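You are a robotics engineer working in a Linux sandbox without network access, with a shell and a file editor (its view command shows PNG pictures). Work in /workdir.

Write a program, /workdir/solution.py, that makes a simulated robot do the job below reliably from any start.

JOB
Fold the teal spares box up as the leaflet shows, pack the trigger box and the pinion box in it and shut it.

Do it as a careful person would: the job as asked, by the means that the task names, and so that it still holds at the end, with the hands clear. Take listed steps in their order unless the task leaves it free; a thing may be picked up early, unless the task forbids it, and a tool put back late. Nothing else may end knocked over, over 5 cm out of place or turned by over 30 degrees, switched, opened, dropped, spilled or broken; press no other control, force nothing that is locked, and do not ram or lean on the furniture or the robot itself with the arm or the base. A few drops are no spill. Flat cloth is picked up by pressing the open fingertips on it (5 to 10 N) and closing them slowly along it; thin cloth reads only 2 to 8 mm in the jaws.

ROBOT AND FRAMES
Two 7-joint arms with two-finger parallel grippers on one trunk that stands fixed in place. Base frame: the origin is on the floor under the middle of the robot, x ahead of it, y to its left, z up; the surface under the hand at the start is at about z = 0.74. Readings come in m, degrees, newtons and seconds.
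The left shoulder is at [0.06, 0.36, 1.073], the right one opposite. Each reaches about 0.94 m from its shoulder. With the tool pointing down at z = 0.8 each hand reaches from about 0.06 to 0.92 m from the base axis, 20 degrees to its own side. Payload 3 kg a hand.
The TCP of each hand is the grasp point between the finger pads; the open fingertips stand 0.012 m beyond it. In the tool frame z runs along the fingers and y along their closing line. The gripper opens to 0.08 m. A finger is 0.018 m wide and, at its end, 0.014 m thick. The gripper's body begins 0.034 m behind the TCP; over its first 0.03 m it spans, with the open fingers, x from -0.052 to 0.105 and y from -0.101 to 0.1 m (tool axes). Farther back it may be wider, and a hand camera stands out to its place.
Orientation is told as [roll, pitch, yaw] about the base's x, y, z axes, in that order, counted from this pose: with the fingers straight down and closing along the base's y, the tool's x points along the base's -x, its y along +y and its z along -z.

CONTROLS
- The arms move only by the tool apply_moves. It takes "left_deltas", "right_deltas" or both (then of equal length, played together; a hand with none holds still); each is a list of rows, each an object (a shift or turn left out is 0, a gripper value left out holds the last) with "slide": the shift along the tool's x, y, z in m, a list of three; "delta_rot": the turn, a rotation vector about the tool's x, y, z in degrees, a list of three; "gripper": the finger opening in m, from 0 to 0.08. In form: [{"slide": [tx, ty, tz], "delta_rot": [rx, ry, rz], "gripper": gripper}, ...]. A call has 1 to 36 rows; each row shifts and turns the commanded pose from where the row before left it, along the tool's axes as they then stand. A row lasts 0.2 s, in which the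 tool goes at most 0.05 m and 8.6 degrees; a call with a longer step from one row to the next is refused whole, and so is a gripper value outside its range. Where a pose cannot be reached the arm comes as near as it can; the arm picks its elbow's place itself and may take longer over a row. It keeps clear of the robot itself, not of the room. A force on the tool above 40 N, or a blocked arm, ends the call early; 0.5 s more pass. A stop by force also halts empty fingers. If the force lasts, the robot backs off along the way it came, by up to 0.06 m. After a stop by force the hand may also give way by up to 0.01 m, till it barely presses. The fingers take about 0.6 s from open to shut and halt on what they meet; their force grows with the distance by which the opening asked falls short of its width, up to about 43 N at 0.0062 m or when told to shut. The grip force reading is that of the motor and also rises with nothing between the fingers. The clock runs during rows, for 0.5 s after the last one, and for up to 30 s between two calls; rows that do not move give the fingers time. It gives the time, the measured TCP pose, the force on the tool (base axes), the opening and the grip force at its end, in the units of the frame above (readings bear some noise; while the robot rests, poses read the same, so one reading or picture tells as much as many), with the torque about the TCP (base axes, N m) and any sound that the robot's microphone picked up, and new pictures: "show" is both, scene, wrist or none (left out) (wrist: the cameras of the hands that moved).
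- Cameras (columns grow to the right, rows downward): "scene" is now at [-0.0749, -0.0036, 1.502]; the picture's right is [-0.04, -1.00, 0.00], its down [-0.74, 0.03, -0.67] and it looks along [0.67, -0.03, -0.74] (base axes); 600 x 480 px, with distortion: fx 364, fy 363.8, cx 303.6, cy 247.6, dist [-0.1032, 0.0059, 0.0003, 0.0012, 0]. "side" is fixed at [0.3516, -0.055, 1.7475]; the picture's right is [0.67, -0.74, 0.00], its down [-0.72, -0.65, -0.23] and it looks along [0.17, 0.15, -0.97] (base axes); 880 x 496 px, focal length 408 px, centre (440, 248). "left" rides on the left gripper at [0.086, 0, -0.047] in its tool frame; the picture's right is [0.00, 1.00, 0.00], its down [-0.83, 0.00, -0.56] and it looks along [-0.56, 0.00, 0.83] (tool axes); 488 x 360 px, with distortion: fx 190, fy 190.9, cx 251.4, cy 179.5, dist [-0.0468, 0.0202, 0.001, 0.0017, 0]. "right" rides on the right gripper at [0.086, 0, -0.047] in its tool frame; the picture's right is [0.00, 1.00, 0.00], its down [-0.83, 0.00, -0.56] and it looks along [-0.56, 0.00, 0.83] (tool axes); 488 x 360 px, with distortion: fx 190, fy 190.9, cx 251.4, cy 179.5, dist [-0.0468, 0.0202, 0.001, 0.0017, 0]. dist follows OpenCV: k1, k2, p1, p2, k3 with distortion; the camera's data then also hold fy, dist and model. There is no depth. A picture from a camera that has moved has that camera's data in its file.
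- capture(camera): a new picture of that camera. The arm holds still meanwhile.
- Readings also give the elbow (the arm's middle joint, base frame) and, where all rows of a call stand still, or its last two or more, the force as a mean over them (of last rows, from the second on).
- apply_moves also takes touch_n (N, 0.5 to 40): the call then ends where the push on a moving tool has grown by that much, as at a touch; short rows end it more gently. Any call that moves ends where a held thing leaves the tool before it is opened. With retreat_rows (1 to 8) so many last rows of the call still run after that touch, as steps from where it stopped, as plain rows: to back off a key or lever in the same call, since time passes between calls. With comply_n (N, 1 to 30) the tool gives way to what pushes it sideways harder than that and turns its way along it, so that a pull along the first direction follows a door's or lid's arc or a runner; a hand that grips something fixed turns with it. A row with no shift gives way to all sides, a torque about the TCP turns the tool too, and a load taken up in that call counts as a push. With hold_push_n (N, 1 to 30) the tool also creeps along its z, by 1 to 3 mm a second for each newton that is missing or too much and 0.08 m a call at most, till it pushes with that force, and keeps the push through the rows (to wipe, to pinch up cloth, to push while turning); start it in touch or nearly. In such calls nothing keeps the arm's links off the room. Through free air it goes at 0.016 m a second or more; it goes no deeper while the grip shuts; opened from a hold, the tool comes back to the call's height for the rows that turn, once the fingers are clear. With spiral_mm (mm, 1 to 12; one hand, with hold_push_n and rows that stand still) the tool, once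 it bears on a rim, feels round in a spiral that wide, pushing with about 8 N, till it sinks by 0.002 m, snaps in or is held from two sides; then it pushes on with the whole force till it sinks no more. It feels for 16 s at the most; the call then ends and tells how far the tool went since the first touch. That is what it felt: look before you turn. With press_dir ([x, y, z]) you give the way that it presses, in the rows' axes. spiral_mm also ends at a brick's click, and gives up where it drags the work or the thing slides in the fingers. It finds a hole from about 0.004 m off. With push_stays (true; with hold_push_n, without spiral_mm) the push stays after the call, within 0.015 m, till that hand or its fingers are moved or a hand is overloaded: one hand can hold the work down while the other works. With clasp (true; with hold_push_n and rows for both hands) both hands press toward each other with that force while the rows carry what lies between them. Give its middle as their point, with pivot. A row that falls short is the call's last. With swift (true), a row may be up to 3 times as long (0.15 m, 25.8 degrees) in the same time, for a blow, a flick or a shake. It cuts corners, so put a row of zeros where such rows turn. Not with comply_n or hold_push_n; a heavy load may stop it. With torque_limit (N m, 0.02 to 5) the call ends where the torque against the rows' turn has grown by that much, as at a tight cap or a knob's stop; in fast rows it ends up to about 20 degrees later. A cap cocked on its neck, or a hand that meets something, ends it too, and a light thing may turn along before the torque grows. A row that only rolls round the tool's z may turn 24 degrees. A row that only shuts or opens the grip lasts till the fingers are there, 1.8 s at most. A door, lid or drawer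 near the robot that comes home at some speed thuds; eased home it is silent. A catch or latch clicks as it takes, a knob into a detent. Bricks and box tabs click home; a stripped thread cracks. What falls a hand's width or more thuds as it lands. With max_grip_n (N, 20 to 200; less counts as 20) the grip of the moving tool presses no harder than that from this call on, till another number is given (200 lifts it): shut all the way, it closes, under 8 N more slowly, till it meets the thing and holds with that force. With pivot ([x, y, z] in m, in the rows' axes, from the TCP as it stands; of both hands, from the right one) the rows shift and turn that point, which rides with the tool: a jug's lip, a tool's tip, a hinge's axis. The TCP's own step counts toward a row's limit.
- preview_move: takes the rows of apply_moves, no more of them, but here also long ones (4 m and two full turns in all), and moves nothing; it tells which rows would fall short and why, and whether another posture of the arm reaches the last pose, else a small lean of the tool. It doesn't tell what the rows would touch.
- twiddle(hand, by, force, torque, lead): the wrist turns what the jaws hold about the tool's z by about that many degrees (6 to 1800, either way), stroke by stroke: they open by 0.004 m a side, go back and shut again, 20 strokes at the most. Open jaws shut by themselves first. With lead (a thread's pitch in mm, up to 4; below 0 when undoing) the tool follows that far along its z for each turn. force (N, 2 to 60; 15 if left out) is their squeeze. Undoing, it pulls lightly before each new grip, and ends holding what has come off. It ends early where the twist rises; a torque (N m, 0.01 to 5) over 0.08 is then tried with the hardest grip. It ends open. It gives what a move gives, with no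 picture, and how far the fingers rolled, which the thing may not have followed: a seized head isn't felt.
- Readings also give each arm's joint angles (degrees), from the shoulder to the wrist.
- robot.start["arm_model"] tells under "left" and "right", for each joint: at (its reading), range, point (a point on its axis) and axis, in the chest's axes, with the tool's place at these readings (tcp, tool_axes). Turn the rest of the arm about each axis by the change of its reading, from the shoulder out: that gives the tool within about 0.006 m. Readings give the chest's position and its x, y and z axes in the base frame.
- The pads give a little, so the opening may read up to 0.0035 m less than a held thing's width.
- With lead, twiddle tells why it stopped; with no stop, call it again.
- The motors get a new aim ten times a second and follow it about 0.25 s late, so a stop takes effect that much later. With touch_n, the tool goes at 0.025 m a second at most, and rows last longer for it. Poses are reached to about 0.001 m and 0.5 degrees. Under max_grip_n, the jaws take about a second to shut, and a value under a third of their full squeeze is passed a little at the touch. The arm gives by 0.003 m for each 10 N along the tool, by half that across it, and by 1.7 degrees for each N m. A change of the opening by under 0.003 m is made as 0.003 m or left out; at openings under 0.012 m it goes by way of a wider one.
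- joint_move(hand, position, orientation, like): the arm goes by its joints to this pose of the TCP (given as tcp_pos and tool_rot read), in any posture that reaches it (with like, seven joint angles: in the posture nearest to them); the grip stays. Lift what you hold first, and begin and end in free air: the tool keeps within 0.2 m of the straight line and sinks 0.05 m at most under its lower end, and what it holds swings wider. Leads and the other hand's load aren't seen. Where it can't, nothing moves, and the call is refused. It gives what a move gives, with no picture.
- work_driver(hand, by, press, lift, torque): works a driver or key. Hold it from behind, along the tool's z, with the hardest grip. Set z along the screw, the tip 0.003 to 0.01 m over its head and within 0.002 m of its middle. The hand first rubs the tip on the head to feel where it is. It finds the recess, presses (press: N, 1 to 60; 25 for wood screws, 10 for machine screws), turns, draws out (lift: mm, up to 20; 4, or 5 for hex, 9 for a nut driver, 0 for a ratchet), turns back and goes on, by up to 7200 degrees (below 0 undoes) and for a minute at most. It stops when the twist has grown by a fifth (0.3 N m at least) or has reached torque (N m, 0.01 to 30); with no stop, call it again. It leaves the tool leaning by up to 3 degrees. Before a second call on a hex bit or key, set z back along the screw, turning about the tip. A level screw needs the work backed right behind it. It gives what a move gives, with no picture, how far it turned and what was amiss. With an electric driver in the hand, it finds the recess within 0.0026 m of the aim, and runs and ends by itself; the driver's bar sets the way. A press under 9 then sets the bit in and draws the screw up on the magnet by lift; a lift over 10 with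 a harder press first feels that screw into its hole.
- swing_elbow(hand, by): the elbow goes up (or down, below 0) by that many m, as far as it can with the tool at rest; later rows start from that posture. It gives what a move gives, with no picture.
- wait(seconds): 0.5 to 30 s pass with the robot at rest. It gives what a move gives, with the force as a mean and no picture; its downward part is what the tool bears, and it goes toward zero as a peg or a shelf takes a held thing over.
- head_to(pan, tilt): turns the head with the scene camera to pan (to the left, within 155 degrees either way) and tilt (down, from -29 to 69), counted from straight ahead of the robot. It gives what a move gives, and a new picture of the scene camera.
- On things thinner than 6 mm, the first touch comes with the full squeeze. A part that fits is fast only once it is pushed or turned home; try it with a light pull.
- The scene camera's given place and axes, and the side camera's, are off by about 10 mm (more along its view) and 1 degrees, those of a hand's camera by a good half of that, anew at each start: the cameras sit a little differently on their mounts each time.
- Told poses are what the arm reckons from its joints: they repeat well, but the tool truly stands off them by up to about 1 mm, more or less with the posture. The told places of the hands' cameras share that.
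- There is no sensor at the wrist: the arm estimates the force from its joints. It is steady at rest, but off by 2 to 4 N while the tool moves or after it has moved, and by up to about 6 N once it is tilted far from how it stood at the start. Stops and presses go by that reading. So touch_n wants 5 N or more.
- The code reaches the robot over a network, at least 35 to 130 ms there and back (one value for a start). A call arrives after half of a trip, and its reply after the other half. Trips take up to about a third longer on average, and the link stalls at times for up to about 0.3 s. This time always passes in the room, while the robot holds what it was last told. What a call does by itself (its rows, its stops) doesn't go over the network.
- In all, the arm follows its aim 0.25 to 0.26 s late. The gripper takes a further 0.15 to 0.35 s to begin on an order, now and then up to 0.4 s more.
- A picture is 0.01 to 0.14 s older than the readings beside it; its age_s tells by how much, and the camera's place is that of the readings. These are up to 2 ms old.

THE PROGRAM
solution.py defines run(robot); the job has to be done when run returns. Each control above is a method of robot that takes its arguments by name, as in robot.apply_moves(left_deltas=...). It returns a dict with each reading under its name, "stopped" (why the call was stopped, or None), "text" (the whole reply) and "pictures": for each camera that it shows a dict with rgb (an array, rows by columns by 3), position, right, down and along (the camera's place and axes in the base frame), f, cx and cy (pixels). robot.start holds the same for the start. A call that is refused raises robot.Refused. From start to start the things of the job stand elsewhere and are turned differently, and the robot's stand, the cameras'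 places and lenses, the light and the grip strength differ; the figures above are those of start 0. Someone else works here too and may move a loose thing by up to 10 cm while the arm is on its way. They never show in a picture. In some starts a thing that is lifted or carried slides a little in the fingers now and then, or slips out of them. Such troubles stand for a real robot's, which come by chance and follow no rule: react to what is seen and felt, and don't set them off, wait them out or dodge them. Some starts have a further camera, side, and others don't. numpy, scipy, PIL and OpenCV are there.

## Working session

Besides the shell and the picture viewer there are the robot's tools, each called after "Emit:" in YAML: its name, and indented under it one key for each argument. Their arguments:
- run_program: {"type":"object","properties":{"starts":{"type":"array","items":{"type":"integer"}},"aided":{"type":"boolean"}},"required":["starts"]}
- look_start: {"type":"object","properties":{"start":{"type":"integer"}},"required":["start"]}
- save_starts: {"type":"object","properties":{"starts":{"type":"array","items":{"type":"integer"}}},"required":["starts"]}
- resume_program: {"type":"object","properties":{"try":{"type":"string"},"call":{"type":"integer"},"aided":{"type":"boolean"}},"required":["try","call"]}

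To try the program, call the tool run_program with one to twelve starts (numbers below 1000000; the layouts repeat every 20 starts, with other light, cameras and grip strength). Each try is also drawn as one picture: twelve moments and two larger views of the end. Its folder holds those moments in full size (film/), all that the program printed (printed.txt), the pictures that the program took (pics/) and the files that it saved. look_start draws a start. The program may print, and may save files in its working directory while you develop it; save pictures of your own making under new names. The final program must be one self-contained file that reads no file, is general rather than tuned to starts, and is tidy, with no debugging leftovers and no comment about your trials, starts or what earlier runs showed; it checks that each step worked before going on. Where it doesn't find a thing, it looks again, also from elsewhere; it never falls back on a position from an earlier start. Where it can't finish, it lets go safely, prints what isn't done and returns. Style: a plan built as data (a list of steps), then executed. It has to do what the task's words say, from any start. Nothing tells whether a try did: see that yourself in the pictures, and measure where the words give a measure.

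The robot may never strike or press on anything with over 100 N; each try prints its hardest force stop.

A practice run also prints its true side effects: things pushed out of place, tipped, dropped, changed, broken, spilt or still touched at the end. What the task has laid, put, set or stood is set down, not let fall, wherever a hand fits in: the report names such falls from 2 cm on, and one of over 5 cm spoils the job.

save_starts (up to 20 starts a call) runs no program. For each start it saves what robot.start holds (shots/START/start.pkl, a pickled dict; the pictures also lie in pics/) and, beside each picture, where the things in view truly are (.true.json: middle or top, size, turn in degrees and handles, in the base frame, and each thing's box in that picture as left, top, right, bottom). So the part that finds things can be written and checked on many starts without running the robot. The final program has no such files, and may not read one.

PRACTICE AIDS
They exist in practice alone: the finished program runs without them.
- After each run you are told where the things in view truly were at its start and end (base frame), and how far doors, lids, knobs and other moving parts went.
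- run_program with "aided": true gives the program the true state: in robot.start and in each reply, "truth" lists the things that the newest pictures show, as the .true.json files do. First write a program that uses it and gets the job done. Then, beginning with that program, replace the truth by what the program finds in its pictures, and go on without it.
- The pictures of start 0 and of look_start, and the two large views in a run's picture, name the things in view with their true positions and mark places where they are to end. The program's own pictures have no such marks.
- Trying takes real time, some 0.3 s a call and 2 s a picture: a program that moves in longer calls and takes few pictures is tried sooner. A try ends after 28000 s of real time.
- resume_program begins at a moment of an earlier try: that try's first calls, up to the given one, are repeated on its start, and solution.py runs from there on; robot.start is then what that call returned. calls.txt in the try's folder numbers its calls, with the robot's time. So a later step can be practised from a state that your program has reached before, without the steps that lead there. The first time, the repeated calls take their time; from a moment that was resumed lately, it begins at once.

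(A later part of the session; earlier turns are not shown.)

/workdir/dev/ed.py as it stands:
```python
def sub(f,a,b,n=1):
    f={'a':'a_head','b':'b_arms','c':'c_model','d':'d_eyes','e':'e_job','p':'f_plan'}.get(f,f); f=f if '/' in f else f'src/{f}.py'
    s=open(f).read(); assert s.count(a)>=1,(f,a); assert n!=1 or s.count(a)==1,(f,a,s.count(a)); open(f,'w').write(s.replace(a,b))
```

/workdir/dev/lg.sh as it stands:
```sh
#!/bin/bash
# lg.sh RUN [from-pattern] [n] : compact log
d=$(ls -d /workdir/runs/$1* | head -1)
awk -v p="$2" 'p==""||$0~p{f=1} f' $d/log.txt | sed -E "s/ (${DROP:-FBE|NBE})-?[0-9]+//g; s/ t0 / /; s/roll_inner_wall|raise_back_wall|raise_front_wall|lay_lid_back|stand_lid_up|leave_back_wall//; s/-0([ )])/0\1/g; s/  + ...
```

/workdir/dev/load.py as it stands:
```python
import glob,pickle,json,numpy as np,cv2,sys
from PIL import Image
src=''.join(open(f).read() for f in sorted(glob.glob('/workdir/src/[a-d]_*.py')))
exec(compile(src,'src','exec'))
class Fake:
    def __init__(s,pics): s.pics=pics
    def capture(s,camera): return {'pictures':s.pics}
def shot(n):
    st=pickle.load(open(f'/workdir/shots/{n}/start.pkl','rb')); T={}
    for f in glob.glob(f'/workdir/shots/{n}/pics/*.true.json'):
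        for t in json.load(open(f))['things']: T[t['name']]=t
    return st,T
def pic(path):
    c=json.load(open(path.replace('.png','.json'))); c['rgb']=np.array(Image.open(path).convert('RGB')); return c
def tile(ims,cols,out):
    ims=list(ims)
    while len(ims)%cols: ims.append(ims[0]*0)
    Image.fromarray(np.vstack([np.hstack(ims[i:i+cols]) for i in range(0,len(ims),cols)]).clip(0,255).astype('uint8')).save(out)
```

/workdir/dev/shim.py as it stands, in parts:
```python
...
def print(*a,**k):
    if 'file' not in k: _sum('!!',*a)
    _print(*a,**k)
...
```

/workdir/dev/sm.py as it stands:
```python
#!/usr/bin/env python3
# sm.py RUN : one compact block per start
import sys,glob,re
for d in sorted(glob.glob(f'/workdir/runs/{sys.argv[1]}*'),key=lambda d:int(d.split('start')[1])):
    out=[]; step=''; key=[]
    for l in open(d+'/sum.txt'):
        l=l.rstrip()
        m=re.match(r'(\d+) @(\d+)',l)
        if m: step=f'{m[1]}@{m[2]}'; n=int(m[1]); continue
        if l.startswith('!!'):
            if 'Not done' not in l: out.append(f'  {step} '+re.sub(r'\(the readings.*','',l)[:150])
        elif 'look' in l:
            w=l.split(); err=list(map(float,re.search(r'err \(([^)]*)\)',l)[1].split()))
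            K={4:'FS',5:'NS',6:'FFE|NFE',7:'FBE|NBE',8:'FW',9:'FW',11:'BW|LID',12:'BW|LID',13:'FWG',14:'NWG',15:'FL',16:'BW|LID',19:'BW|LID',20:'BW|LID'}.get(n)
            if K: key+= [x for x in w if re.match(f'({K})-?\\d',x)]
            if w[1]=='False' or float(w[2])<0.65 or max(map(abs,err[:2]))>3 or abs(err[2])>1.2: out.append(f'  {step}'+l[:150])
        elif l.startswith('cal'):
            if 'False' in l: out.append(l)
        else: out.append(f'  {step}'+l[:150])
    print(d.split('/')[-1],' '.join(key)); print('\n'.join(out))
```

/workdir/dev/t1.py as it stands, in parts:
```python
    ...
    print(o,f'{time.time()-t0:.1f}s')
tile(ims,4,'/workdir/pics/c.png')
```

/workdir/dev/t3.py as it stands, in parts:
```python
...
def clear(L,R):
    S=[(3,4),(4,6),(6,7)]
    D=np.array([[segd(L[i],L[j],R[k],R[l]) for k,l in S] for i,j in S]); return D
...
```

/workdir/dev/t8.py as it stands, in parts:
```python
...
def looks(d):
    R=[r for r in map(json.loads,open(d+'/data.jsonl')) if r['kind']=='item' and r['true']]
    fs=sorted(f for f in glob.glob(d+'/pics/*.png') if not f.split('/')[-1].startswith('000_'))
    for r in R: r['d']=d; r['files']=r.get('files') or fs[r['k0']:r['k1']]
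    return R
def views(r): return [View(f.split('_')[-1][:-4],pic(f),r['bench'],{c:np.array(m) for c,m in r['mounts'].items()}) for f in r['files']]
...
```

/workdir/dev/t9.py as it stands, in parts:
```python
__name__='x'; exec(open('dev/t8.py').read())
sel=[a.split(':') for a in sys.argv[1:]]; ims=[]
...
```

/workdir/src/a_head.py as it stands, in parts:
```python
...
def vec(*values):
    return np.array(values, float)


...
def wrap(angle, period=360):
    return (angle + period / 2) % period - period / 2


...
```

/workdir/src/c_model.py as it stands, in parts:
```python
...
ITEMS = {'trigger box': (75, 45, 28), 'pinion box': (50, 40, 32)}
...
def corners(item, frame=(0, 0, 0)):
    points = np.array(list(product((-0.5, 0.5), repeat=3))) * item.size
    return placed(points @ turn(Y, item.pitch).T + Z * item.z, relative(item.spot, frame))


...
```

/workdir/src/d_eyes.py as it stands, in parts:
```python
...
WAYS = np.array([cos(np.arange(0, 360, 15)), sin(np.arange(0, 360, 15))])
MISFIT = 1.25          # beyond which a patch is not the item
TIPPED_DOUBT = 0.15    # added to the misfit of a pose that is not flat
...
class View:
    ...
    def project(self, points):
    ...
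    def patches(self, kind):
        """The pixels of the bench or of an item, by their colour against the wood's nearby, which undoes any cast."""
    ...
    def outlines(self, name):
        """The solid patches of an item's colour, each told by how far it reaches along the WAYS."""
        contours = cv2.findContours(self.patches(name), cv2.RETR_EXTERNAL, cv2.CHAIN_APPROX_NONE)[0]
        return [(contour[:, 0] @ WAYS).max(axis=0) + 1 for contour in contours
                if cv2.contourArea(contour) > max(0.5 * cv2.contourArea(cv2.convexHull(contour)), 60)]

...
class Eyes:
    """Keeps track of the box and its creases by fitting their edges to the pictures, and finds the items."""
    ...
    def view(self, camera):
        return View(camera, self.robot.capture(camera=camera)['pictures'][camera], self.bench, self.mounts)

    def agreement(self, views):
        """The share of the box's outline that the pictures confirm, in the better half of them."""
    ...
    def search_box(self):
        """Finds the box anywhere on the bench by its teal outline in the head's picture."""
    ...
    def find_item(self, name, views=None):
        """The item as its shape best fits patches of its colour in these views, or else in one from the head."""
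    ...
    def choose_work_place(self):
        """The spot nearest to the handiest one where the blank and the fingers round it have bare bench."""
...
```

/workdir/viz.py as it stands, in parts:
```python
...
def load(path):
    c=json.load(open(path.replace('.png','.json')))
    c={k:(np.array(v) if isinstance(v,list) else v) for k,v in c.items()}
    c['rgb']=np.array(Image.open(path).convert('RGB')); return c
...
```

```bash
cd /workdir && python3 dev/sm.py 078 | cut -c1-200; for s in 5 9; do echo == $s; DROP="FBE|NBE|FFE|NFE|FS|NS|FW|WT|IW|FWG|NWG" W=170 dev/lg.sh 078_start$s "^## 3 " 60 | grep -B12 -A4 "force on the tool" | head -34; done
```

```text
078_start0 FS90/88 NS90/90 FFE83/84 NFE83/85 FBE85/84 NBE82/85 FW48/49 FW87/90 BW47/45 LID47/48 BW3/2 LID5/6 FWG92/91 NWG98/98 FL61/65 BW42/42 LID23/22 BW90/87 LID87/91 BW90/87 LID87/93
  17@351 !! pack the trigger box: the trigger box is not in the jaws
  20@442 !! The spares box is folded, packed and shut.
078_start1 FS88/88 NS89/90 FFE80/80 NFE84/85 FBE82/83 NBE83/86 FW49/49 FW87/89 BW46/45 LID49/48 BW3/2 LID6/6 FWG91/90 NWG89/90 FL62/65 BW43/44 LID24/22 BW89/87 LID88/92 BW89/87 LID89/93
  18@393  item p scene None true (89 -363 179) t0 z16
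  20@445 !! The spares box is folded, packed and shut.
078_start2 FS89/89 NS89/90 FFE82/83 NFE83/83 FBE82/83 NBE84/86 FW57/50 FW88/89 BW47/45 LID48/49 BW3/2 LID5/6 FWG92/91 NWG90/91 FL63/66 BW46/45 LID21/22 BW89/87 LID88/93 BW90/87 LID87/93
  18@414  item p scene None true (-130 -275 -1) t0 z16
  20@466 !! The spares box is folded, packed and shut.
078_start3 FS90/89 NS89/90 FFE83/83 NFE84/85 FBE85/82 NBE85/86 FW58/49 FW88/90 BW47/46 LID48/49 BW3/2 LID6/6 FWG92/91 NWG90/91 FL63/66 BW44/45 LID23/22 BW90/87 LID87/92 BW90/87 LID88/93
  20@446 !! The spares box is folded, packed and shut.
078_start4 FS89/88 NS89/90 FFE81/82 NFE83/85 FBE84/84 NBE88/86 FW60/49 FW88/89 BW47/44 LID44/47 BW4/3 LID6/7 FWG91/91 NWG89/90 FL62/64 BW47/44 LID19/22 BW89/87 LID88/91 BW90/87 LID88/93
  20@465 !! The spares box is folded, packed and shut.
078_start5 FS90/89 NS89/90 FFE81/83 NFE83/85 FBE83/82 NBE83/86 FW54/49 FW88/89 BW45/44 LID47/48 BW3/3 LID6/6 FWG92/91 NWG91/92 FL62/65 BW45/44 LID21/22 BW89/87 LID88/92 BW90/87 LID88/93
  3@29 !! make room: stopped in row 9 (right hand): the force on the tool passed its limit at 40 N 
  17@389 !! pack the trigger box: the trigger box is not in the jaws
  18@432  item p scene None true (59 -325 84) t0 z16
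  20@484 !! The spares box is folded, packed and shut.
078_start6 FS90/89 NS89/90 FFE82/83 NFE83/84 FBE84/83 NBE86/86 FW58/50 FW89/90 BW47/44 LID43/46 BW3/2 LID6/6 FWG93/92 NWG89/91 FL61/64 BW45/45 LID23/22 BW91/88 LID86/92 BW90/87 LID88/93
  20@445 !! The spares box is folded, packed and shut.
078_start7 FS89/88 NS89/90 FFE80/82 NFE82/84 FBE82/81 NBE84/86 FW55/49 FW87/90 BW45/44 LID46/47 BW2/2 LID6/6 FWG92/91 NWG90/91 FL64/66 BW45/44 LID21/22 BW90/87 LID88/92 BW91/87 LID88/93
  3@29  item t scene None true (184 -235 -154) t0 z13
  17@371  item t scene None true (175 -241 -155) t0 z13
  18@398  item p scene None true (-51 -278 179) t0 z15
  20@450 !! The spares box is folded, packed and shut.
078_start9 FS90/89 NS89/90 FFE81/82 NFE84/84 FBE82/83 NBE84/87 FW55/49 FW89/90 BW47/45 LID47/49 BW3/2 LID6/6 FWG92/91 NWG90/91 FL63/66 BW45/45 LID22/22 BW89/87 LID89/92 BW89/87 LID89/93
  3@29 !! make room: the trigger box is not in the jaws
  3@29 !! make room: stopped in row 11 (right hand): the force on the tool passed its limit at 40 N 
  18@416  item p scene None true (-128 -318 -64) t0 z16
  20@468 !! The spares box is folded, packed and shut.
078_start10 FS90/88 NS89/90 FFE81/82 NFE82/84 FBE83/82 NBE85/87 FW59/50 FW89/89 BW49/45 LID43/47 BW3/2 LID5/6 FWG92/91 NWG90/92 FL63/65 BW47/45 LID20/22 BW90/87 LID88/92 BW90/87 LID88/93
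  18@395  item p scene None true (-51 -320 -154) t0 z16
  20@447 !! The spares box is folded, packed and shut.
== 5
[50] bring:1223 r(-1 0 18) F(0 1 0) g44 t(-1 0 26)y0t0 p(74 -34 16)y85t0 
[51] carry:1243 r(0 0 7) F(-1 0 1) g44 t(-1 0 14)y0t0 p(74 -34 16)y85t0 TOUCH
[52] carry:1244 r(0 0 7) F(0 1 1) g53 t(-1 0 14)y0t0 p(74 -34 16)y85t0 
[53] carry:1248 r(0 -1 150) F(-1 0 -1) g53 t(-1 0 14)y0t0 p(74 -34 16)y85t0 
[54] stand_aside:796 l(449 431 280) F(0 0 1) g80 r(420 -430 281) F(0 0 0) g80 b(450 84 -6) 
 item p scene (2.4 -1.2 6.0) w40 p0 z17 true (200 -290 99) z16
[56] T slide_blank:877 l(20 343 150) F(0 1 1) g80 b(1 -1 0) 
[57] T slide_blank:877 r(0 -199 150) F(0 0 -1) g80 b(1 -1 0) 
[58] slide_blank:878 l(20 342 12) F(0 1 1) g0 r(0 -199 12) F(0 1 0) g80 b(1 -1 0) 
[59] slide_blank:880 l(20 342 4) F(0 1 0) g0 b(1 -1 0) TOUCH
[60] slide_blank:880 r(0 -199 0) F(1 0 1) g80 b(1 -1 0) TOUCH
[61] slide_blank:881 l(20 331 5) F(1 5 -1) g0 r(0 -186 1) F(0 -6 2) g80 b(1 1 0) 
[62] slide_blank:883 l(9 332 4) F(1 2 0) g0 r(49 -185 0) F(0 -1 -1) g80 b(28 2 7) STOP stopped in row 9 (right hand): the force on the tool passed its limit at 40 N 
## !! make room: stopped in row 9 (right hand): the force on the tool passed its limit at 40 N 
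[63] let_go:1291 l(8 331 170) F(0 0 -1) g0 b(27 2 7) 
[64] let_go:1291 r(50 -186 170) F(0 1 1) g80 b(27 2 7) 
[65] stand_aside:796 l(451 430 280) F(-1 1 0) g80 r(420 -429 280) F(0 1 0) g80 b(477 83 1) 
[66] T inspect:837 r(0 -130 170) F(0 -1 -1) g80 b(27 2 7) 
== 9
[50] T inspect:838 l(1 200 170) F(1 0 -1) g80 b(1 1 0) 
## look True 0.91 err (-0.8 -1.1 0.0)
[54] stand_aside:796 l(451 430 280) F(1 0 1) g80 r(420 -430 280) F(0 1 -2) g80 b(469 8 -8) 
 item t scene (-0.4 -1.2 1.4) w45 p0 z16 true (99 -301 107) z14
[56] stand_aside:796 l(450 431 280) F(1 0 1) g80 r(420 -430 280) F(0 1 -2) g80 b(469 8 -8) 
 item p scene (0.0 -0.8 2.0) w40 p0 z17 true (7 -261 -44) z16
[58] T slide_blank:877 l(20 342 150) F(2 -1 -1) g80 b(1 1 0) 
[59] T slide_blank:877 r(0 -199 151) F(1 0 0) g80 b(1 1 0) 
[60] slide_blank:878 l(20 342 12) F(2 0 0) g0 r(0 -198 12) F(1 0 0) g80 b(1 1 0) 
[61] slide_blank:880 l(20 342 4) F(2 0 -1) g0 b(1 1 0) TOUCH
[62] slide_blank:880 r(0 -199 0) F(0 -1 1) g80 b(1 1 0) TOUCH
[63] slide_blank:881 l(20 332 5) F(2 4 -2) g0 r(0 -186 0) F(0 -5 -1) g80 b(1 2 0) 
[64] slide_blank:883 l(-27 367 5) F(0 1 2) g0 r(40 -147 0) F(-1 -2 0) g80 b(8 38 9) STOP stopped in row 11 (right hand): the force on the tool passed its limit at 40 N 
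## !! make room: stopped in row 11 (right hand): the force on the tool passed its limit at 40 N 
[65] let_go:1291 l(-27 366 169) F(3 0 -2) g0 b(8 38 9) 
[66] let_go:1291 r(39 -148 170) F(0 0 0) g80 b(8 38 9) 
[67] stand_aside:796 l(451 430 280) F(2 -1 -1) g79 r(420 -430 280) F(0 -1 0) g80 b(482 44 1) 
[68] T inspect:837 r(0 -130 171) F(0 0 0) g80 b(8 38 9) 
```

```bash
cd /workdir && grep -h "force on the tool" runs/07[0-48]*/log.txt | grep -v "^##" | sed -E 's/^\[[0-9]+\] //; s/ b\(.*STOP stopped in/ /; s/: the force.*//' | sort | cut -c1-130; grep -c . runs/078_start1/calls.txt; grep -n -i "force" runs/078_start1/log.txt runs/078_start1/calls.txt | grep -v "hold_push\|push" | cut -c1-220 | head; grep -n -B8 "not in the jaws" runs/078_start[059]/log.txt | cut -c1-170 | sed 's/runs.078_//; s/log.txt//'
```

```text
carry:1192 r(-3 5 81) F(-2 1 3) g50  t(2 -5 43)y-32t58 p(248 171 16)y-73t0 STOP stopped in row 7 (right hand)
fold_flap:976 r(1 173 5) F(-1 -1 0) g80   row 1 (right hand)
let_go:1164 l(40 229 3) F(0 0 2) g70   row 2 (left hand)
prise:865 l(0 330 -0) F(1 1 -0) g80   row 8 (left hand)
prise:871 l(143 1 2) F(-2 -1 1) g80   row 4 (right hand)
roll_inner_wall:1025 l(0 104 3) F(-2 1 1) g80   row 1 (left hand)
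shut:1109 l(-1 79 50) F(1 -1 1) g80   row 18 (left hand)
shut:1109 l(0 85 50) F(-2 -0 -1) g80   row 18 (left hand)
shut:1109 l(1 79 49) F(-2 1 -1) g80   row 18 (left hand)
slide_blank:825 l(20 342 28) F(-1 -1 -0) g0 r(1 -197 32) F(-0 -0 2) g80   row 4 (right hand)
slide_blank:825 l(20 343 28) F(-0 -0 -0) g0 r(1 -197 32) F(0 -0 -0) g80   row 4 (right hand)
slide_blank:825 l(20 343 28) F(0 0 0) g0 r(1 -197 32) F(1 -0 1) g80   row 4 (right hand)
slide_blank:825 l(21 342 28) F(1 1 -0) g0 r(1 -197 32) F(-1 0 -0) g80   row 4 (right hand)
slide_blank:883 l(-27 367 5) F(-0 1 2) g0 r(40 -147 0) F(-1 -2 -0) g80   row 11 (right hand)
slide_blank:883 l(9 332 4) F(1 2 -0) g0 r(49 -185 0) F(0 -1 -1) g80   row 9 (right hand)
steadily:1009 r(1 -72 10) F(-0 0 1) g23   row 2 (left hand)
458
runs/078_start1/log.txt:306:[341] fold_flap:976 r(1 173 5) F(-1 -1 0) g80  b(1 -0 0) t3 FS89 NS90 FFE90 NFE90 FBE83 NBE86 FW89 WT90 IW89 BW3 FWG90 NWG90 FL65 STOP stopped in row 1 (right hand): the force on the tool pass
start0/-316-  item t scene (-2.3 -0.4 0.1) w45 p0 z15 true (68 -330 95) t0 z14
start0/-317-[353] T look_down:1194 r(0 1 139) F(0 -1 -1) g80  b(-67 329 -0) t0 FS89 NS90 FFE90 NFE90 FBE85 NBE86 FW89 WT90 IW89 BW42 LID22 FWG91 NWG98 FL6
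start0/-318-[355] look_down:1196 r(0 0 140) F(1 -1 -0) g80  b(-67 329 -0) t0 FS89 NS90 FFE90 NFE90 FBE85 NBE86 FW89 WT90 IW89 BW42 LID22 FWG91 NWG98 FL65 
start0/-319-  item t right (0.1 0.2 -0.7) w45 p0 z15 true (68 -330 95) t0 z14
start0/-320-[357] T carry:1230 r(0 1 136) F(0 -1 -1) g80  b(333 45 -95) t0 FS89 NS90 FFE90 NFE90 FBE85 NBE86 FW89 WT90 IW89 BW42 LID22 FWG91 NWG98 FL65 
start0/-321-[358] carry:1231 r(0 1 55) F(-0 -1 0) g67  t(-5 -90 14)y-5t0 p(64 129 16)y-6t0 
start0/-322-[359] carry:1232 r(0 0 7) F(-1 0 -0) g67  t(-5 -90 14)y-5t0 p(64 129 16)y-6t0 
start0/-323-[360] bring:1223 r(0 0 7) F(-1 0 0) g0  t(-5 -90 14)y-5t0 p(64 129 16)y-6t0 
start0/:324:## !! pack the trigger box: the trigger box is not in the jaws
--
start5/-353-[393] look_down:1196 r(0 -0 140) F(-2 2 0) g80  b(12 292 -0) t0 FS89 NS90 FFE90 NFE90 FBE86 NBE86 FW89 WT90 IW89 BW44 LID22 FWG91 NWG92 FL65 
start5/-354-  item t right (0.1 0.2 0.2) w45 p0 z15 true (-15 -290 -0) t0 z14
start5/-355-[395] T carry:1230 r(0 -1 137) F(-1 1 -0) g80  b(13 287 0) t0 FS89 NS90 FFE90 NFE90 FBE86 NBE86 FW89 WT90 IW89 BW44 LID22 FWG91 NWG92 FL65 
start5/-356-[396] carry:1231 r(-0 0 55) F(-2 -0 1) g67  t(-0 -0 14)y-0t0 p(75 -34 16)y85t0 
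start5/-357-[397] carry:1232 r(-0 1 7) F(-1 -1 1) g67  t(-0 -0 14)y-0t0 p(75 -34 16)y85t0 
start5/-358-[398] bring:1223 r(-0 0 7) F(-1 -1 1) g44  t(-0 -0 14)y-0t0 p(75 -34 16)y85t0 
start5/-359-[399] bring:1223 r(-1 -0 72) F(-1 -0 -1) g44  t(-0 -0 79)y-0t0 p(75 -34 16)y85t0 
start5/-360-[400] bring:1223 r(-170 -0 72) F(-1 -0 1) g3  t(-190 7 14)y-13t0 p(-345 -26 16)y-5t0 STOP stopped in row 12 (right hand): the held thing left 
start5/:361:## !! pack the trigger box: the trigger box is not in the jaws
--
start9/-28-  item t scene (0.2 -0.3 -0.1) w45 p0 z15 true (93 -235 105) t0 z14
start9/-29-[39] T look_down:1194 r(-0 0 140) F(1 -0 -0) g80  b(-93 236 0) t0  
start9/-30-[41] look_down:1196 r(0 -0 140) F(0 0 -2) g80  b(-93 236 0) t0  
start9/-31-  item t right (-0.4 0.6 -0.7) w45 p0 z15 true (93 -235 105) t0 z14
start9/-32-[43] T carry:1230 r(0 -0 137) F(0 -0 -0) g80  b(251 31 -104) t0  
start9/-33-[44] carry:1231 r(0 1 55) F(-1 -1 -1) g67  t(-66 10 14)y3t0 p(-5 90 16)y32t0 
start9/-34-[45] carry:1232 r(-0 0 7) F(0 -0 -0) g67  t(-66 10 14)y3t0 p(-5 90 16)y32t0 
start9/-35-[46] bring:1223 r(-0 0 7) F(0 -0 -0) g0  t(-66 10 14)y3t0 p(-5 90 16)y32t0 
start9/:36:## !! make room: the trigger box is not in the jaws
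```

Emit:
save_starts:
  starts: [100,101,102,103,104,105,106,107,108,109,110,111,112,113,114,115,116,117,118,119]

```text
shots/100: start.pkl, pics/000_scene.true.json, pics/000_right.true.json, pics/000_left.true.json, pics/000_side.true.json
shots/101: start.pkl, pics/000_scene.true.json, pics/000_right.true.json, pics/000_left.true.json, pics/000_side.true.json
shots/102: start.pkl, pics/000_scene.true.json, pics/000_right.true.json, pics/000_left.true.json, pics/000_side.true.json
shots/103: start.pkl, pics/000_scene.true.json, pics/000_right.true.json, pics/000_left.true.json, pics/000_side.true.json
shots/104: start.pkl, pics/000_scene.true.json, pics/000_right.true.json, pics/000_left.true.json, pics/000_side.true.json
shots/105: start.pkl, pics/000_scene.true.json, pics/000_right.true.json, pics/000_left.true.json, pics/000_side.true.json
shots/106: start.pkl, pics/000_scene.true.json, pics/000_right.true.json, pics/000_left.true.json, pics/000_side.true.json
shots/107: start.pkl, pics/000_scene.true.json, pics/000_right.true.json, pics/000_left.true.json, pics/000_side.true.json
shots/108: start.pkl, pics/000_scene.true.json, pics/000_right.true.json, pics/000_left.true.json, pics/000_side.true.json
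shots/109: start.pkl, pics/000_scene.true.json, pics/000_right.true.json, pics/000_left.true.json, pics/000_side.true.json
shots/110: start.pkl, pics/000_scene.true.json, pics/000_right.true.json, pics/000_left.true.json, pics/000_side.true.json
shots/111: start.pkl, pics/000_scene.true.json, pics/000_right.true.json, pics/000_left.true.json, pics/000_side.true.json
shots/112: start.pkl, pics/000_scene.true.json, pics/000_right.true.json, pics/000_left.true.json, pics/000_side.true.json
shots/113: start.pkl, pics/000_scene.true.json, pics/000_right.true.json, pics/000_left.true.json, pics/000_side.true.json
shots/114: start.pkl, pics/000_scene.true.json, pics/000_right.true.json, pics/000_left.true.json, pics/000_side.true.json
shots/115: start.pkl, pics/000_scene.true.json, pics/000_right.true.json, pics/000_left.true.json, pics/000_side.true.json
shots/116: start.pkl, pics/000_scene.true.json, pics/000_right.true.json, pics/000_left.true.json, pics/000_side.true.json
shots/117: start.pkl, pics/000_scene.true.json, pics/000_right.true.json, pics/000_left.true.json, pics/000_side.true.json
shots/118: start.pkl, pics/000_scene.true.json, pics/000_right.true.json, pics/000_left.true.json, pics/000_side.true.json
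shots/119: start.pkl, pics/000_scene.true.json, pics/000_right.true.json, pics/000_left.true.json, pics/000_side.true.json
```

Emit:
save_starts:
  starts: [120,121,122,123,124,125,126,127,128,129,130,131,132,133,134,135,136,137,138,139]

```text
shots/120: start.pkl, pics/000_scene.true.json, pics/000_right.true.json, pics/000_left.true.json, pics/000_side.true.json
shots/121: start.pkl, pics/000_scene.true.json, pics/000_right.true.json, pics/000_left.true.json, pics/000_side.true.json
shots/122: start.pkl, pics/000_scene.true.json, pics/000_right.true.json, pics/000_left.true.json, pics/000_side.true.json
shots/123: start.pkl, pics/000_scene.true.json, pics/000_right.true.json, pics/000_left.true.json, pics/000_side.true.json
shots/124: start.pkl, pics/000_scene.true.json, pics/000_right.true.json, pics/000_left.true.json, pics/000_side.true.json
shots/125: start.pkl, pics/000_scene.true.json, pics/000_right.true.json, pics/000_left.true.json, pics/000_side.true.json
shots/126: start.pkl, pics/000_scene.true.json, pics/000_right.true.json, pics/000_left.true.json, pics/000_side.true.json
shots/127: start.pkl, pics/000_scene.true.json, pics/000_right.true.json, pics/000_left.true.json, pics/000_side.true.json
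shots/128: start.pkl, pics/000_scene.true.json, pics/000_right.true.json, pics/000_left.true.json, pics/000_side.true.json
shots/129: start.pkl, pics/000_scene.true.json, pics/000_right.true.json, pics/000_left.true.json, pics/000_side.true.json
shots/130: start.pkl, pics/000_scene.true.json, pics/000_right.true.json, pics/000_left.true.json, pics/000_side.true.json
shots/131: start.pkl, pics/000_scene.true.json, pics/000_right.true.json, pics/000_left.true.json, pics/000_side.true.json
shots/132: start.pkl, pics/000_scene.true.json, pics/000_right.true.json, pics/000_left.true.json, pics/000_side.true.json
shots/133: start.pkl, pics/000_scene.true.json, pics/000_right.true.json, pics/000_left.true.json, pics/000_side.true.json
shots/134: start.pkl, pics/000_scene.true.json, pics/000_right.true.json, pics/000_left.true.json, pics/000_side.true.json
shots/135: start.pkl, pics/000_scene.true.json, pics/000_right.true.json, pics/000_left.true.json, pics/000_side.true.json
shots/136: start.pkl, pics/000_scene.true.json, pics/000_right.true.json, pics/000_left.true.json, pics/000_side.true.json
shots/137: start.pkl, pics/000_scene.true.json, pics/000_right.true.json, pics/000_left.true.json, pics/000_side.true.json
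shots/138: start.pkl, pics/000_scene.true.json, pics/000_right.true.json, pics/000_left.true.json, pics/000_side.true.json
shots/139: start.pkl, pics/000_scene.true.json, pics/000_right.true.json, pics/000_left.true.json, pics/000_side.true.json
```

Emit:
save_starts:
  starts: [140,141,142,143,144,145,146,147,148,149,150,151,152,153,154,155,156,157,158,159]

```text
shots/140: start.pkl, pics/000_scene.true.json, pics/000_right.true.json, pics/000_left.true.json, pics/000_side.true.json
shots/141: start.pkl, pics/000_scene.true.json, pics/000_right.true.json, pics/000_left.true.json, pics/000_side.true.json
shots/142: start.pkl, pics/000_scene.true.json, pics/000_right.true.json, pics/000_left.true.json, pics/000_side.true.json
shots/143: start.pkl, pics/000_scene.true.json, pics/000_right.true.json, pics/000_left.true.json, pics/000_side.true.json
shots/144: start.pkl, pics/000_scene.true.json, pics/000_right.true.json, pics/000_left.true.json, pics/000_side.true.json
shots/145: start.pkl, pics/000_scene.true.json, pics/000_right.true.json, pics/000_left.true.json, pics/000_side.true.json
shots/146: start.pkl, pics/000_scene.true.json, pics/000_right.true.json, pics/000_left.true.json, pics/000_side.true.json
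shots/147: start.pkl, pics/000_scene.true.json, pics/000_right.true.json, pics/000_left.true.json, pics/000_side.true.json
shots/148: start.pkl, pics/000_scene.true.json, pics/000_right.true.json, pics/000_left.true.json, pics/000_side.true.json
shots/149: start.pkl, pics/000_scene.true.json, pics/000_right.true.json, pics/000_left.true.json, pics/000_side.true.json
shots/150: start.pkl, pics/000_scene.true.json, pics/000_right.true.json, pics/000_left.true.json, pics/000_side.true.json
shots/151: start.pkl, pics/000_scene.true.json, pics/000_right.true.json, pics/000_left.true.json, pics/000_side.true.json
shots/152: start.pkl, pics/000_scene.true.json, pics/000_right.true.json, pics/000_left.true.json, pics/000_side.true.json
shots/153: start.pkl, pics/000_scene.true.json, pics/000_right.true.json, pics/000_left.true.json, pics/000_side.true.json
shots/154: start.pkl, pics/000_scene.true.json, pics/000_right.true.json, pics/000_left.true.json, pics/000_side.true.json
shots/155: start.pkl, pics/000_scene.true.json, pics/000_right.true.json, pics/000_left.true.json, pics/000_side.true.json
shots/156: start.pkl, pics/000_scene.true.json, pics/000_right.true.json, pics/000_left.true.json, pics/000_side.true.json
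shots/157: start.pkl, pics/000_scene.true.json, pics/000_right.true.json, pics/000_left.true.json, pics/000_side.true.json
shots/158: start.pkl, pics/000_scene.true.json, pics/000_right.true.json, pics/000_left.true.json, pics/000_side.true.json
shots/159: start.pkl, pics/000_scene.true.json, pics/000_right.true.json, pics/000_left.true.json, pics/000_side.true.json
```

```bash
cd /workdir/dev && cat > t12.py <<'E'
from load import *
import load
ims=[]; last=[]
_f=load.fit_item
def ff(*a):
    f=_f(*a); last.append(f[0]); return f
load.fit_item=ff
M={k:[] for k in ITEMS}; W={}
for n in list(range(20))+list(range(100,160)):
    st,T=shot(n); e=Eyes(Fake(st['pictures']))
    ok=e.search_box(); b=T['teal spares box']; err=e.box-vec(b['centre'][0]*1000,b['centre'][1]*1000,b['yaw'])
    ag=e.agreement([e.view('scene')]); bad=not ok or np.hypot(*err[:2])>40 or abs(err[2])>2.5 or ag<0.6
    o=f"{n} {ok} err {np.round(err,0)} ag {ag:.2f}"
    for k in ITEMS:
        last.clear(); it=e.find_item(k); t=T[k]
        d=it and it.spot[:2]-vec(*t['centre'][:2])*1000
        bad|=it is None or np.hypot(*(d-err[:2]))>18
        M[k].append(sorted(last+[9,9])[:2])
        o+=f" | {k[:3]} "+(f"{np.round(d)} {wrap(it.spot[2]-t['yaw'],180):.0f}" if it else 'None')+f' {np.round(M[k][-1],2)}'
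    wp=e.choose_work_place(); W.setdefault(n%20,[]).append(np.round([wp[0]-err[0],wp[2]]).astype(int).tolist())
    if bad: print(o)
for k in M: m=np.array(M[k]); print(k,np.percentile(m[:,0],[50,90,100]).round(2),np.sort(m[:,1])[:5].round(2))
for k in W: print(k,W[k])
E
python3 t12.py
```

```text
8 True err [-31.   4.   0.] ag 0.53 | tri [-43.  10.] -1 [0.71 9.  ] | pin [-36.  12.] 10 [1.1  1.67]
18 True err [  5. -14.   0.] ag 0.44 | tri [-1. -4.] 2 [0.64 9.  ] | pin [ 4. -3.] -0 [0.76 1.47]
104 True err [-28.  10.  -0.] ag 0.48 | tri [-45.  18.] -1 [0.92 9.  ] | pin [-37.  16.] -8 [0.94 1.73]
106 True err [-15.   2.  -1.] ag 0.56 | tri [-24.   8.] 4 [0.6 9. ] | pin [-24.   5.] 4 [0.91 9.  ]
109 True err [-27.   3.  -0.] ag 0.58 | tri [-35.   6.] -1 [0.54 9.  ] | pin [-30.   6.] 0 [0.8 9. ]
120 True err [18.  1.  1.] ag 0.83 | tri [ 31. -13.] 3 [0.96 9.  ] | pin [ 25. -13.] -1 [0.62 1.15]
142 True err [ -9. -19.   1.] ag 0.50 | tri [-14. -12.] 0 [0.69 9.  ] | pin [-8. -9.] 12 [1.   1.48]
148 True err [ -3. -11.  -1.] ag 0.32 | tri [-25.  -7.] 0 [0.88 9.  ] | pin [-19.  -0.] -2 [1.11 9.  ]
trigger box [0.51 0.71 0.96] [9. 9. 9. 9. 9.]
pinion box [0.79 1.01 1.24] [1.09 1.15 1.24 1.3  1.31]
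0 [[555, 9], [557, 9], [534, 10], [553, 9]]
1 [[573, 9], [572, 10], [571, 8], [565, 7]]
2 [[518, 9], [521, 10], [479, 8], [509, 11]]
3 [[509, 9], [523, 8], [516, 8], [512, 8]]
4 [[499, 14], [520, 16], [497, 12], [509, 12]]
5 [[511, 8], [523, 8], [520, 9], [527, 9]]
6 [[462, 10], [455, 8], [468, 10], [453, 10]]
7 [[499, 14], [484, 13], [490, 16], [482, 17]]
8 [[503, 18], [495, 17], [495, 13], [483, 13]]
9 [[496, 11], [487, 11], [495, 9], [491, 9]]
10 [[474, 11], [485, 15], [497, 15], [484, 14]]
11 [[511, 9], [513, 8], [513, 8], [513, 10]]
12 [[508, 9], [510, 8], [504, 8], [510, 8]]
13 [[502, 8], [482, 8], [513, 8], [516, 7]]
14 [[502, 8], [510, 8], [518, 8], [508, 8]]
15 [[472, 8], [503, 8], [475, 7], [504, 12]]
16 [[525, 8], [519, 8], [523, 8], [522, 8]]
17 [[614, 8], [620, 10], [609, 8], [614, 8]]
18 [[503, 8], [518, 8], [513, 8], [509, 8]]
19 [[501, 8], [509, 8], [543, 8], [509, 8]]
```

```bash
cd /workdir/dev && cat > t13.py <<'E'
from load import *
import load
last=[]; _f=load.fit_item
def ff(*a):
    f=_f(*a); last.append(f); return f
load.fit_item=ff
res=[]
for n in list(range(20))+list(range(100,160)):
    st,T=shot(n); e=Eyes(Fake(st['pictures'])); last.clear(); v=e.view('scene'); it=e.find_item('pinion box',[v])
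    L=sorted(last,key=lambda f:f[0]); res.append((n,v,it,L))
sel=sorted(res,key=lambda r:-r[3][0][0])[:6]+sorted(res,key=lambda r:r[3][1][0] if len(r[3])>1 else 9)[:4]
ims=[]
for n,v,it,L in sel[:6]+sel[6:]:
  for m,i in (L[:1] if len(ims)<6 else L[1:2]):
    K=8; im=cv2.resize(np.clip(v.rgb*1.3,0,255).astype('uint8'),None,fx=K,fy=K,interpolation=cv2.INTER_NEAREST)
    cv2.drawContours(im,cv2.findContours(cv2.resize(v.patches('pinion box'),None,fx=K,fy=K,interpolation=cv2.INTER_NEAREST),cv2.RETR_EXTERNAL,cv2.CHAIN_APPROX_NONE)[0],-1,(255,255,0))
    P=v.project(corners(i)); cv2.polylines(im,[cv2.convexHull(np.round((P+.5)*K-.5).astype(np.int32))],True,(255,0,255)); u=(P.mean(0)*K).astype(int)
    im=np.pad(im,((200,200),(200,200),(0,0)))[u[1]+40:u[1]+360,u[0]+40:u[0]+360].copy(); cv2.putText(im,f'{n} {m:.2f}',(5,20),0,.7,(255,255,255),2); ims.append(im)
tile(ims,5,'/workdir/pics/t.png')
tile([shot(n)[0]['pictures']['scene']['rgb'] for n in (148,104,142)],3,'/workdir/pics/c.png')
E
python3 t13.py
```

```text
(no output)
```

View /workdir/pics/t.png

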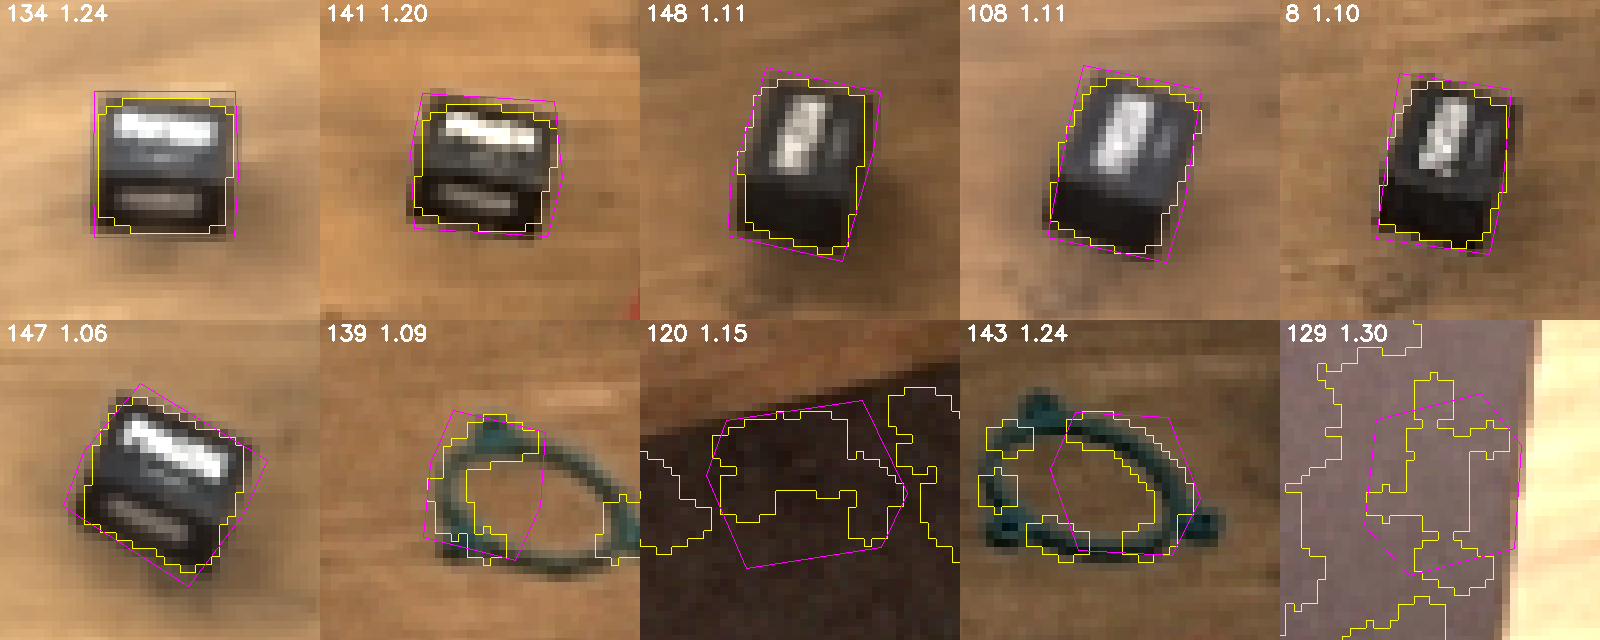

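View /workdir/pics/c.png

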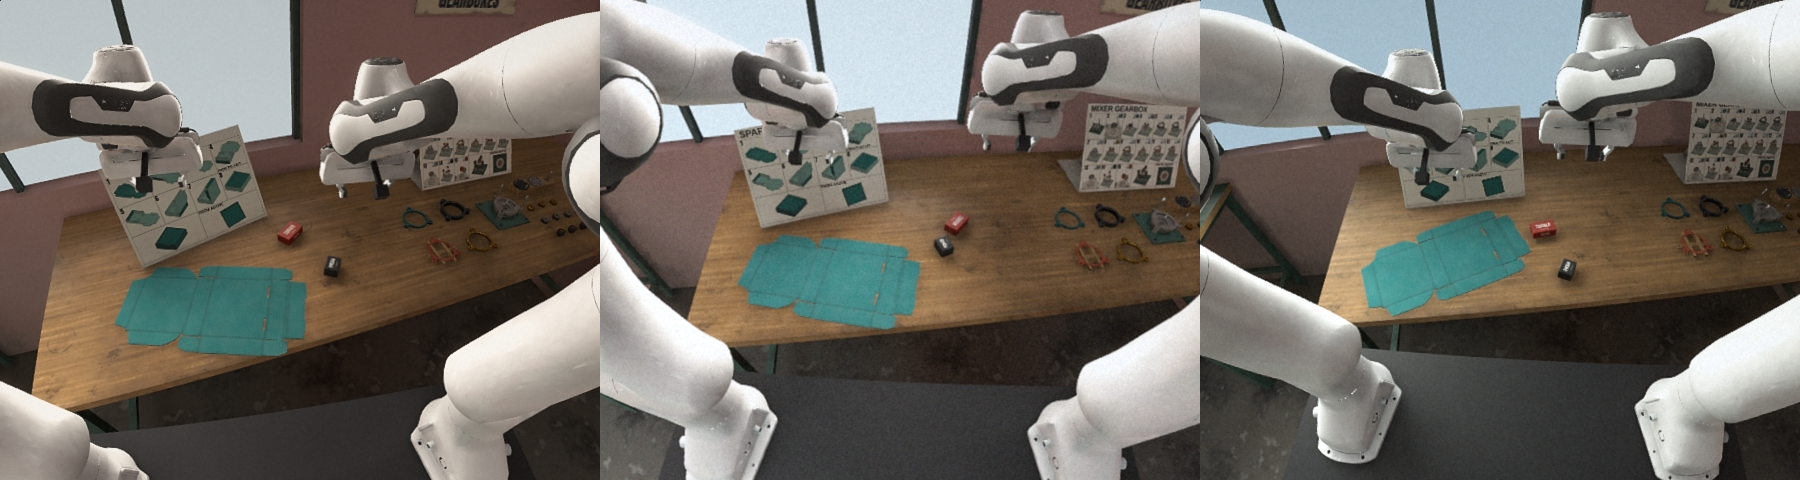

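```bash
cd /workdir && cat > dev/t14.py <<'E'
__name__='x'; exec(open('dev/t8.py').read())
S={}
def sol(v,name,c,tag):
    u=v.project(c)
    cs=[k for k in cv2.findContours(v.patches(name),cv2.RETR_EXTERNAL,cv2.CHAIN_APPROX_NONE)[0] if cv2.contourArea(k)>60 and cv2.pointPolygonTest(cv2.convexHull(k),tuple(map(float,u)),True)>-(14 if tag[0]=='s' else 0)]
    if cs:
        k=min(cs,key=lambda k:np.linalg.norm(k[:,0].mean(0)-u)); a=cv2.contourArea(k)
        if a<(900 if v.camera=='scene' else 12000): S.setdefault((name,v.camera),[]).append((round(a/cv2.contourArea(cv2.convexHull(k)),2),tag))
for n in list(range(20))+list(range(100,160)):
    st,T=shot(n); v=Eyes(Fake(st['pictures'])).view('scene')
    for name in ITEMS: sol(v,name,vec(*T[name]['centre'])*1000-Z*740,f's{n}')
for d in glob.glob('runs/07[2348]*'):
    if len(glob.glob(d+'/pics/*.png'))>=150: continue
    for r in looks(d):
        for v,f in zip(views(r),r['files']): sol(v,r['name'],vec(*r['true']['centre'])*1000-Z*r['bench'],f[5:].replace('/pics',''))
for k,v in S.items(): print(k,len(v),sorted(v)[:7])
E
python3 dev/t14.py
```

```text
('trigger box', 'scene') 236 [(0.64, '074_start22/469_scene.png'), (0.64, '074_start22/494_scene.png'), (0.67, 's104'), (0.92, '074_start24/476_scene.png'), (0.93, '072_start18/097_scene.png'), (0.93, '072_start18/422_scene.png'), (0.93, '074_start22/098_scene.png')]
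('pinion box', 'scene') 195 [(0.93, '072_start8/060_scene.png'), (0.93, '078_start5/065_scene.png'), (0.93, '078_start5/107_scene.png'), (0.93, '078_start7/038_scene.png'), (0.94, '072_start14/038_scene.png'), (0.94, '072_start14/042_scene.png'), (0.94, '072_start8/080_scene.png')]
('trigger box', 'right') 137 [(0.76, '074_start22/446_right.png'), (0.82, '074_start23/429_right.png'), (0.82, '074_start23/487_right.png'), (0.82, '074_start23/516_right.png'), (0.83, '074_start23/458_right.png'), (0.89, '074_start26/501_right.png'), (0.9, '078_start1/434_right.png')]
('pinion box', 'right') 73 [(0.94, '072_start18/067_right.png'), (0.94, '078_start4/459_right.png'), (0.94, '078_start6/048_right.png'), (0.95, '072_start19/445_right.png'), (0.95, '072_start8/442_right.png'), (0.95, '078_start1/459_right.png'), (0.96, '072_start13/430_right.png')]
```

```bash
cd /workdir && cat > /tmp/e.py <<'E'
exec(open('dev/ed.py').read())
sub('d','''if cv2.contourArea(contour) > max(0.5 * cv2.contourArea(cv2.convexHull(contour)), 60)]''','''if cv2.contourArea(contour) > max(SOLID[name] * cv2.contourArea(cv2.convexHull(contour)), 60)]''')
sub('d','''MISFIT = 1.25 ''','''SOLID = {'trigger box': 0.5, 'pinion box': 0.78}    # least share of its hull that an item's patch fills
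MISFIT = 1.35 ''')
E
python3 /tmp/e.py; cd dev; python3 t12.py | grep "^trigger\|^pinion"; cd ..; python3 dev/t8.py scene 078 072 | cut -c1-160 | tail -22; python3 dev/t8.py right 078 | cut -c1-160
```

```text
trigger box [0.51 0.71 0.96] [9. 9. 9. 9. 9.]
pinion box [0.79 1.01 1.24] [1.67 9.   9.   9.   9.  ]
078_start1 p ['038_scene'] e[ 1. -4.  6.] p0/0 z17/16 (50, 40, 32) m[0.97]
078_start5 t ['086_scene'] e[ 3. -4. -5.] p0/0 z16/14 (75, 45, 28) m[0.98]
072_start21 p ['038_scene'] e[ 1. -2.  7.] p0/0 z17/16 (50, 40, 32) m[1.03]
trigger box 30 med [1.06, 0.98, 1.03, 0.0, 1.83, 0.46, 0.0, 99.0, 0.06] max [4.7, 4.12, 5.23, 0.0, 2.22, 0.98, 0.0, 99.0, 0.08] second 99.0
pinion box 28 med [1.24, 1.29, 1.66, 0.0, 1.75, 0.79, 0.0, 99.0, 0.06] max [5.86, 4.28, 8.78, 0.0, 2.15, 1.03, 0.0, 99.0, 0.1] second 1.9363759285832685
trigger box 28 med [0.6, 0.58, 0.2, 0.0, 1.46, 0.45, 0.0, 99.0, 0.08] max [3.68, 2.89, 0.86, 0.0, 1.77, 0.68, 0.0, 99.0, 0.09] second 99.0
pinion box 25 med [0.73, 0.49, 0.6, 0.0, 1.36, 0.64, 0.0, 99.0, 0.1] max [2.07, 1.77, 1.85, 0.0, 1.8, 0.77, 0.0, 99.0, 0.18] second 2.292913943742384
```

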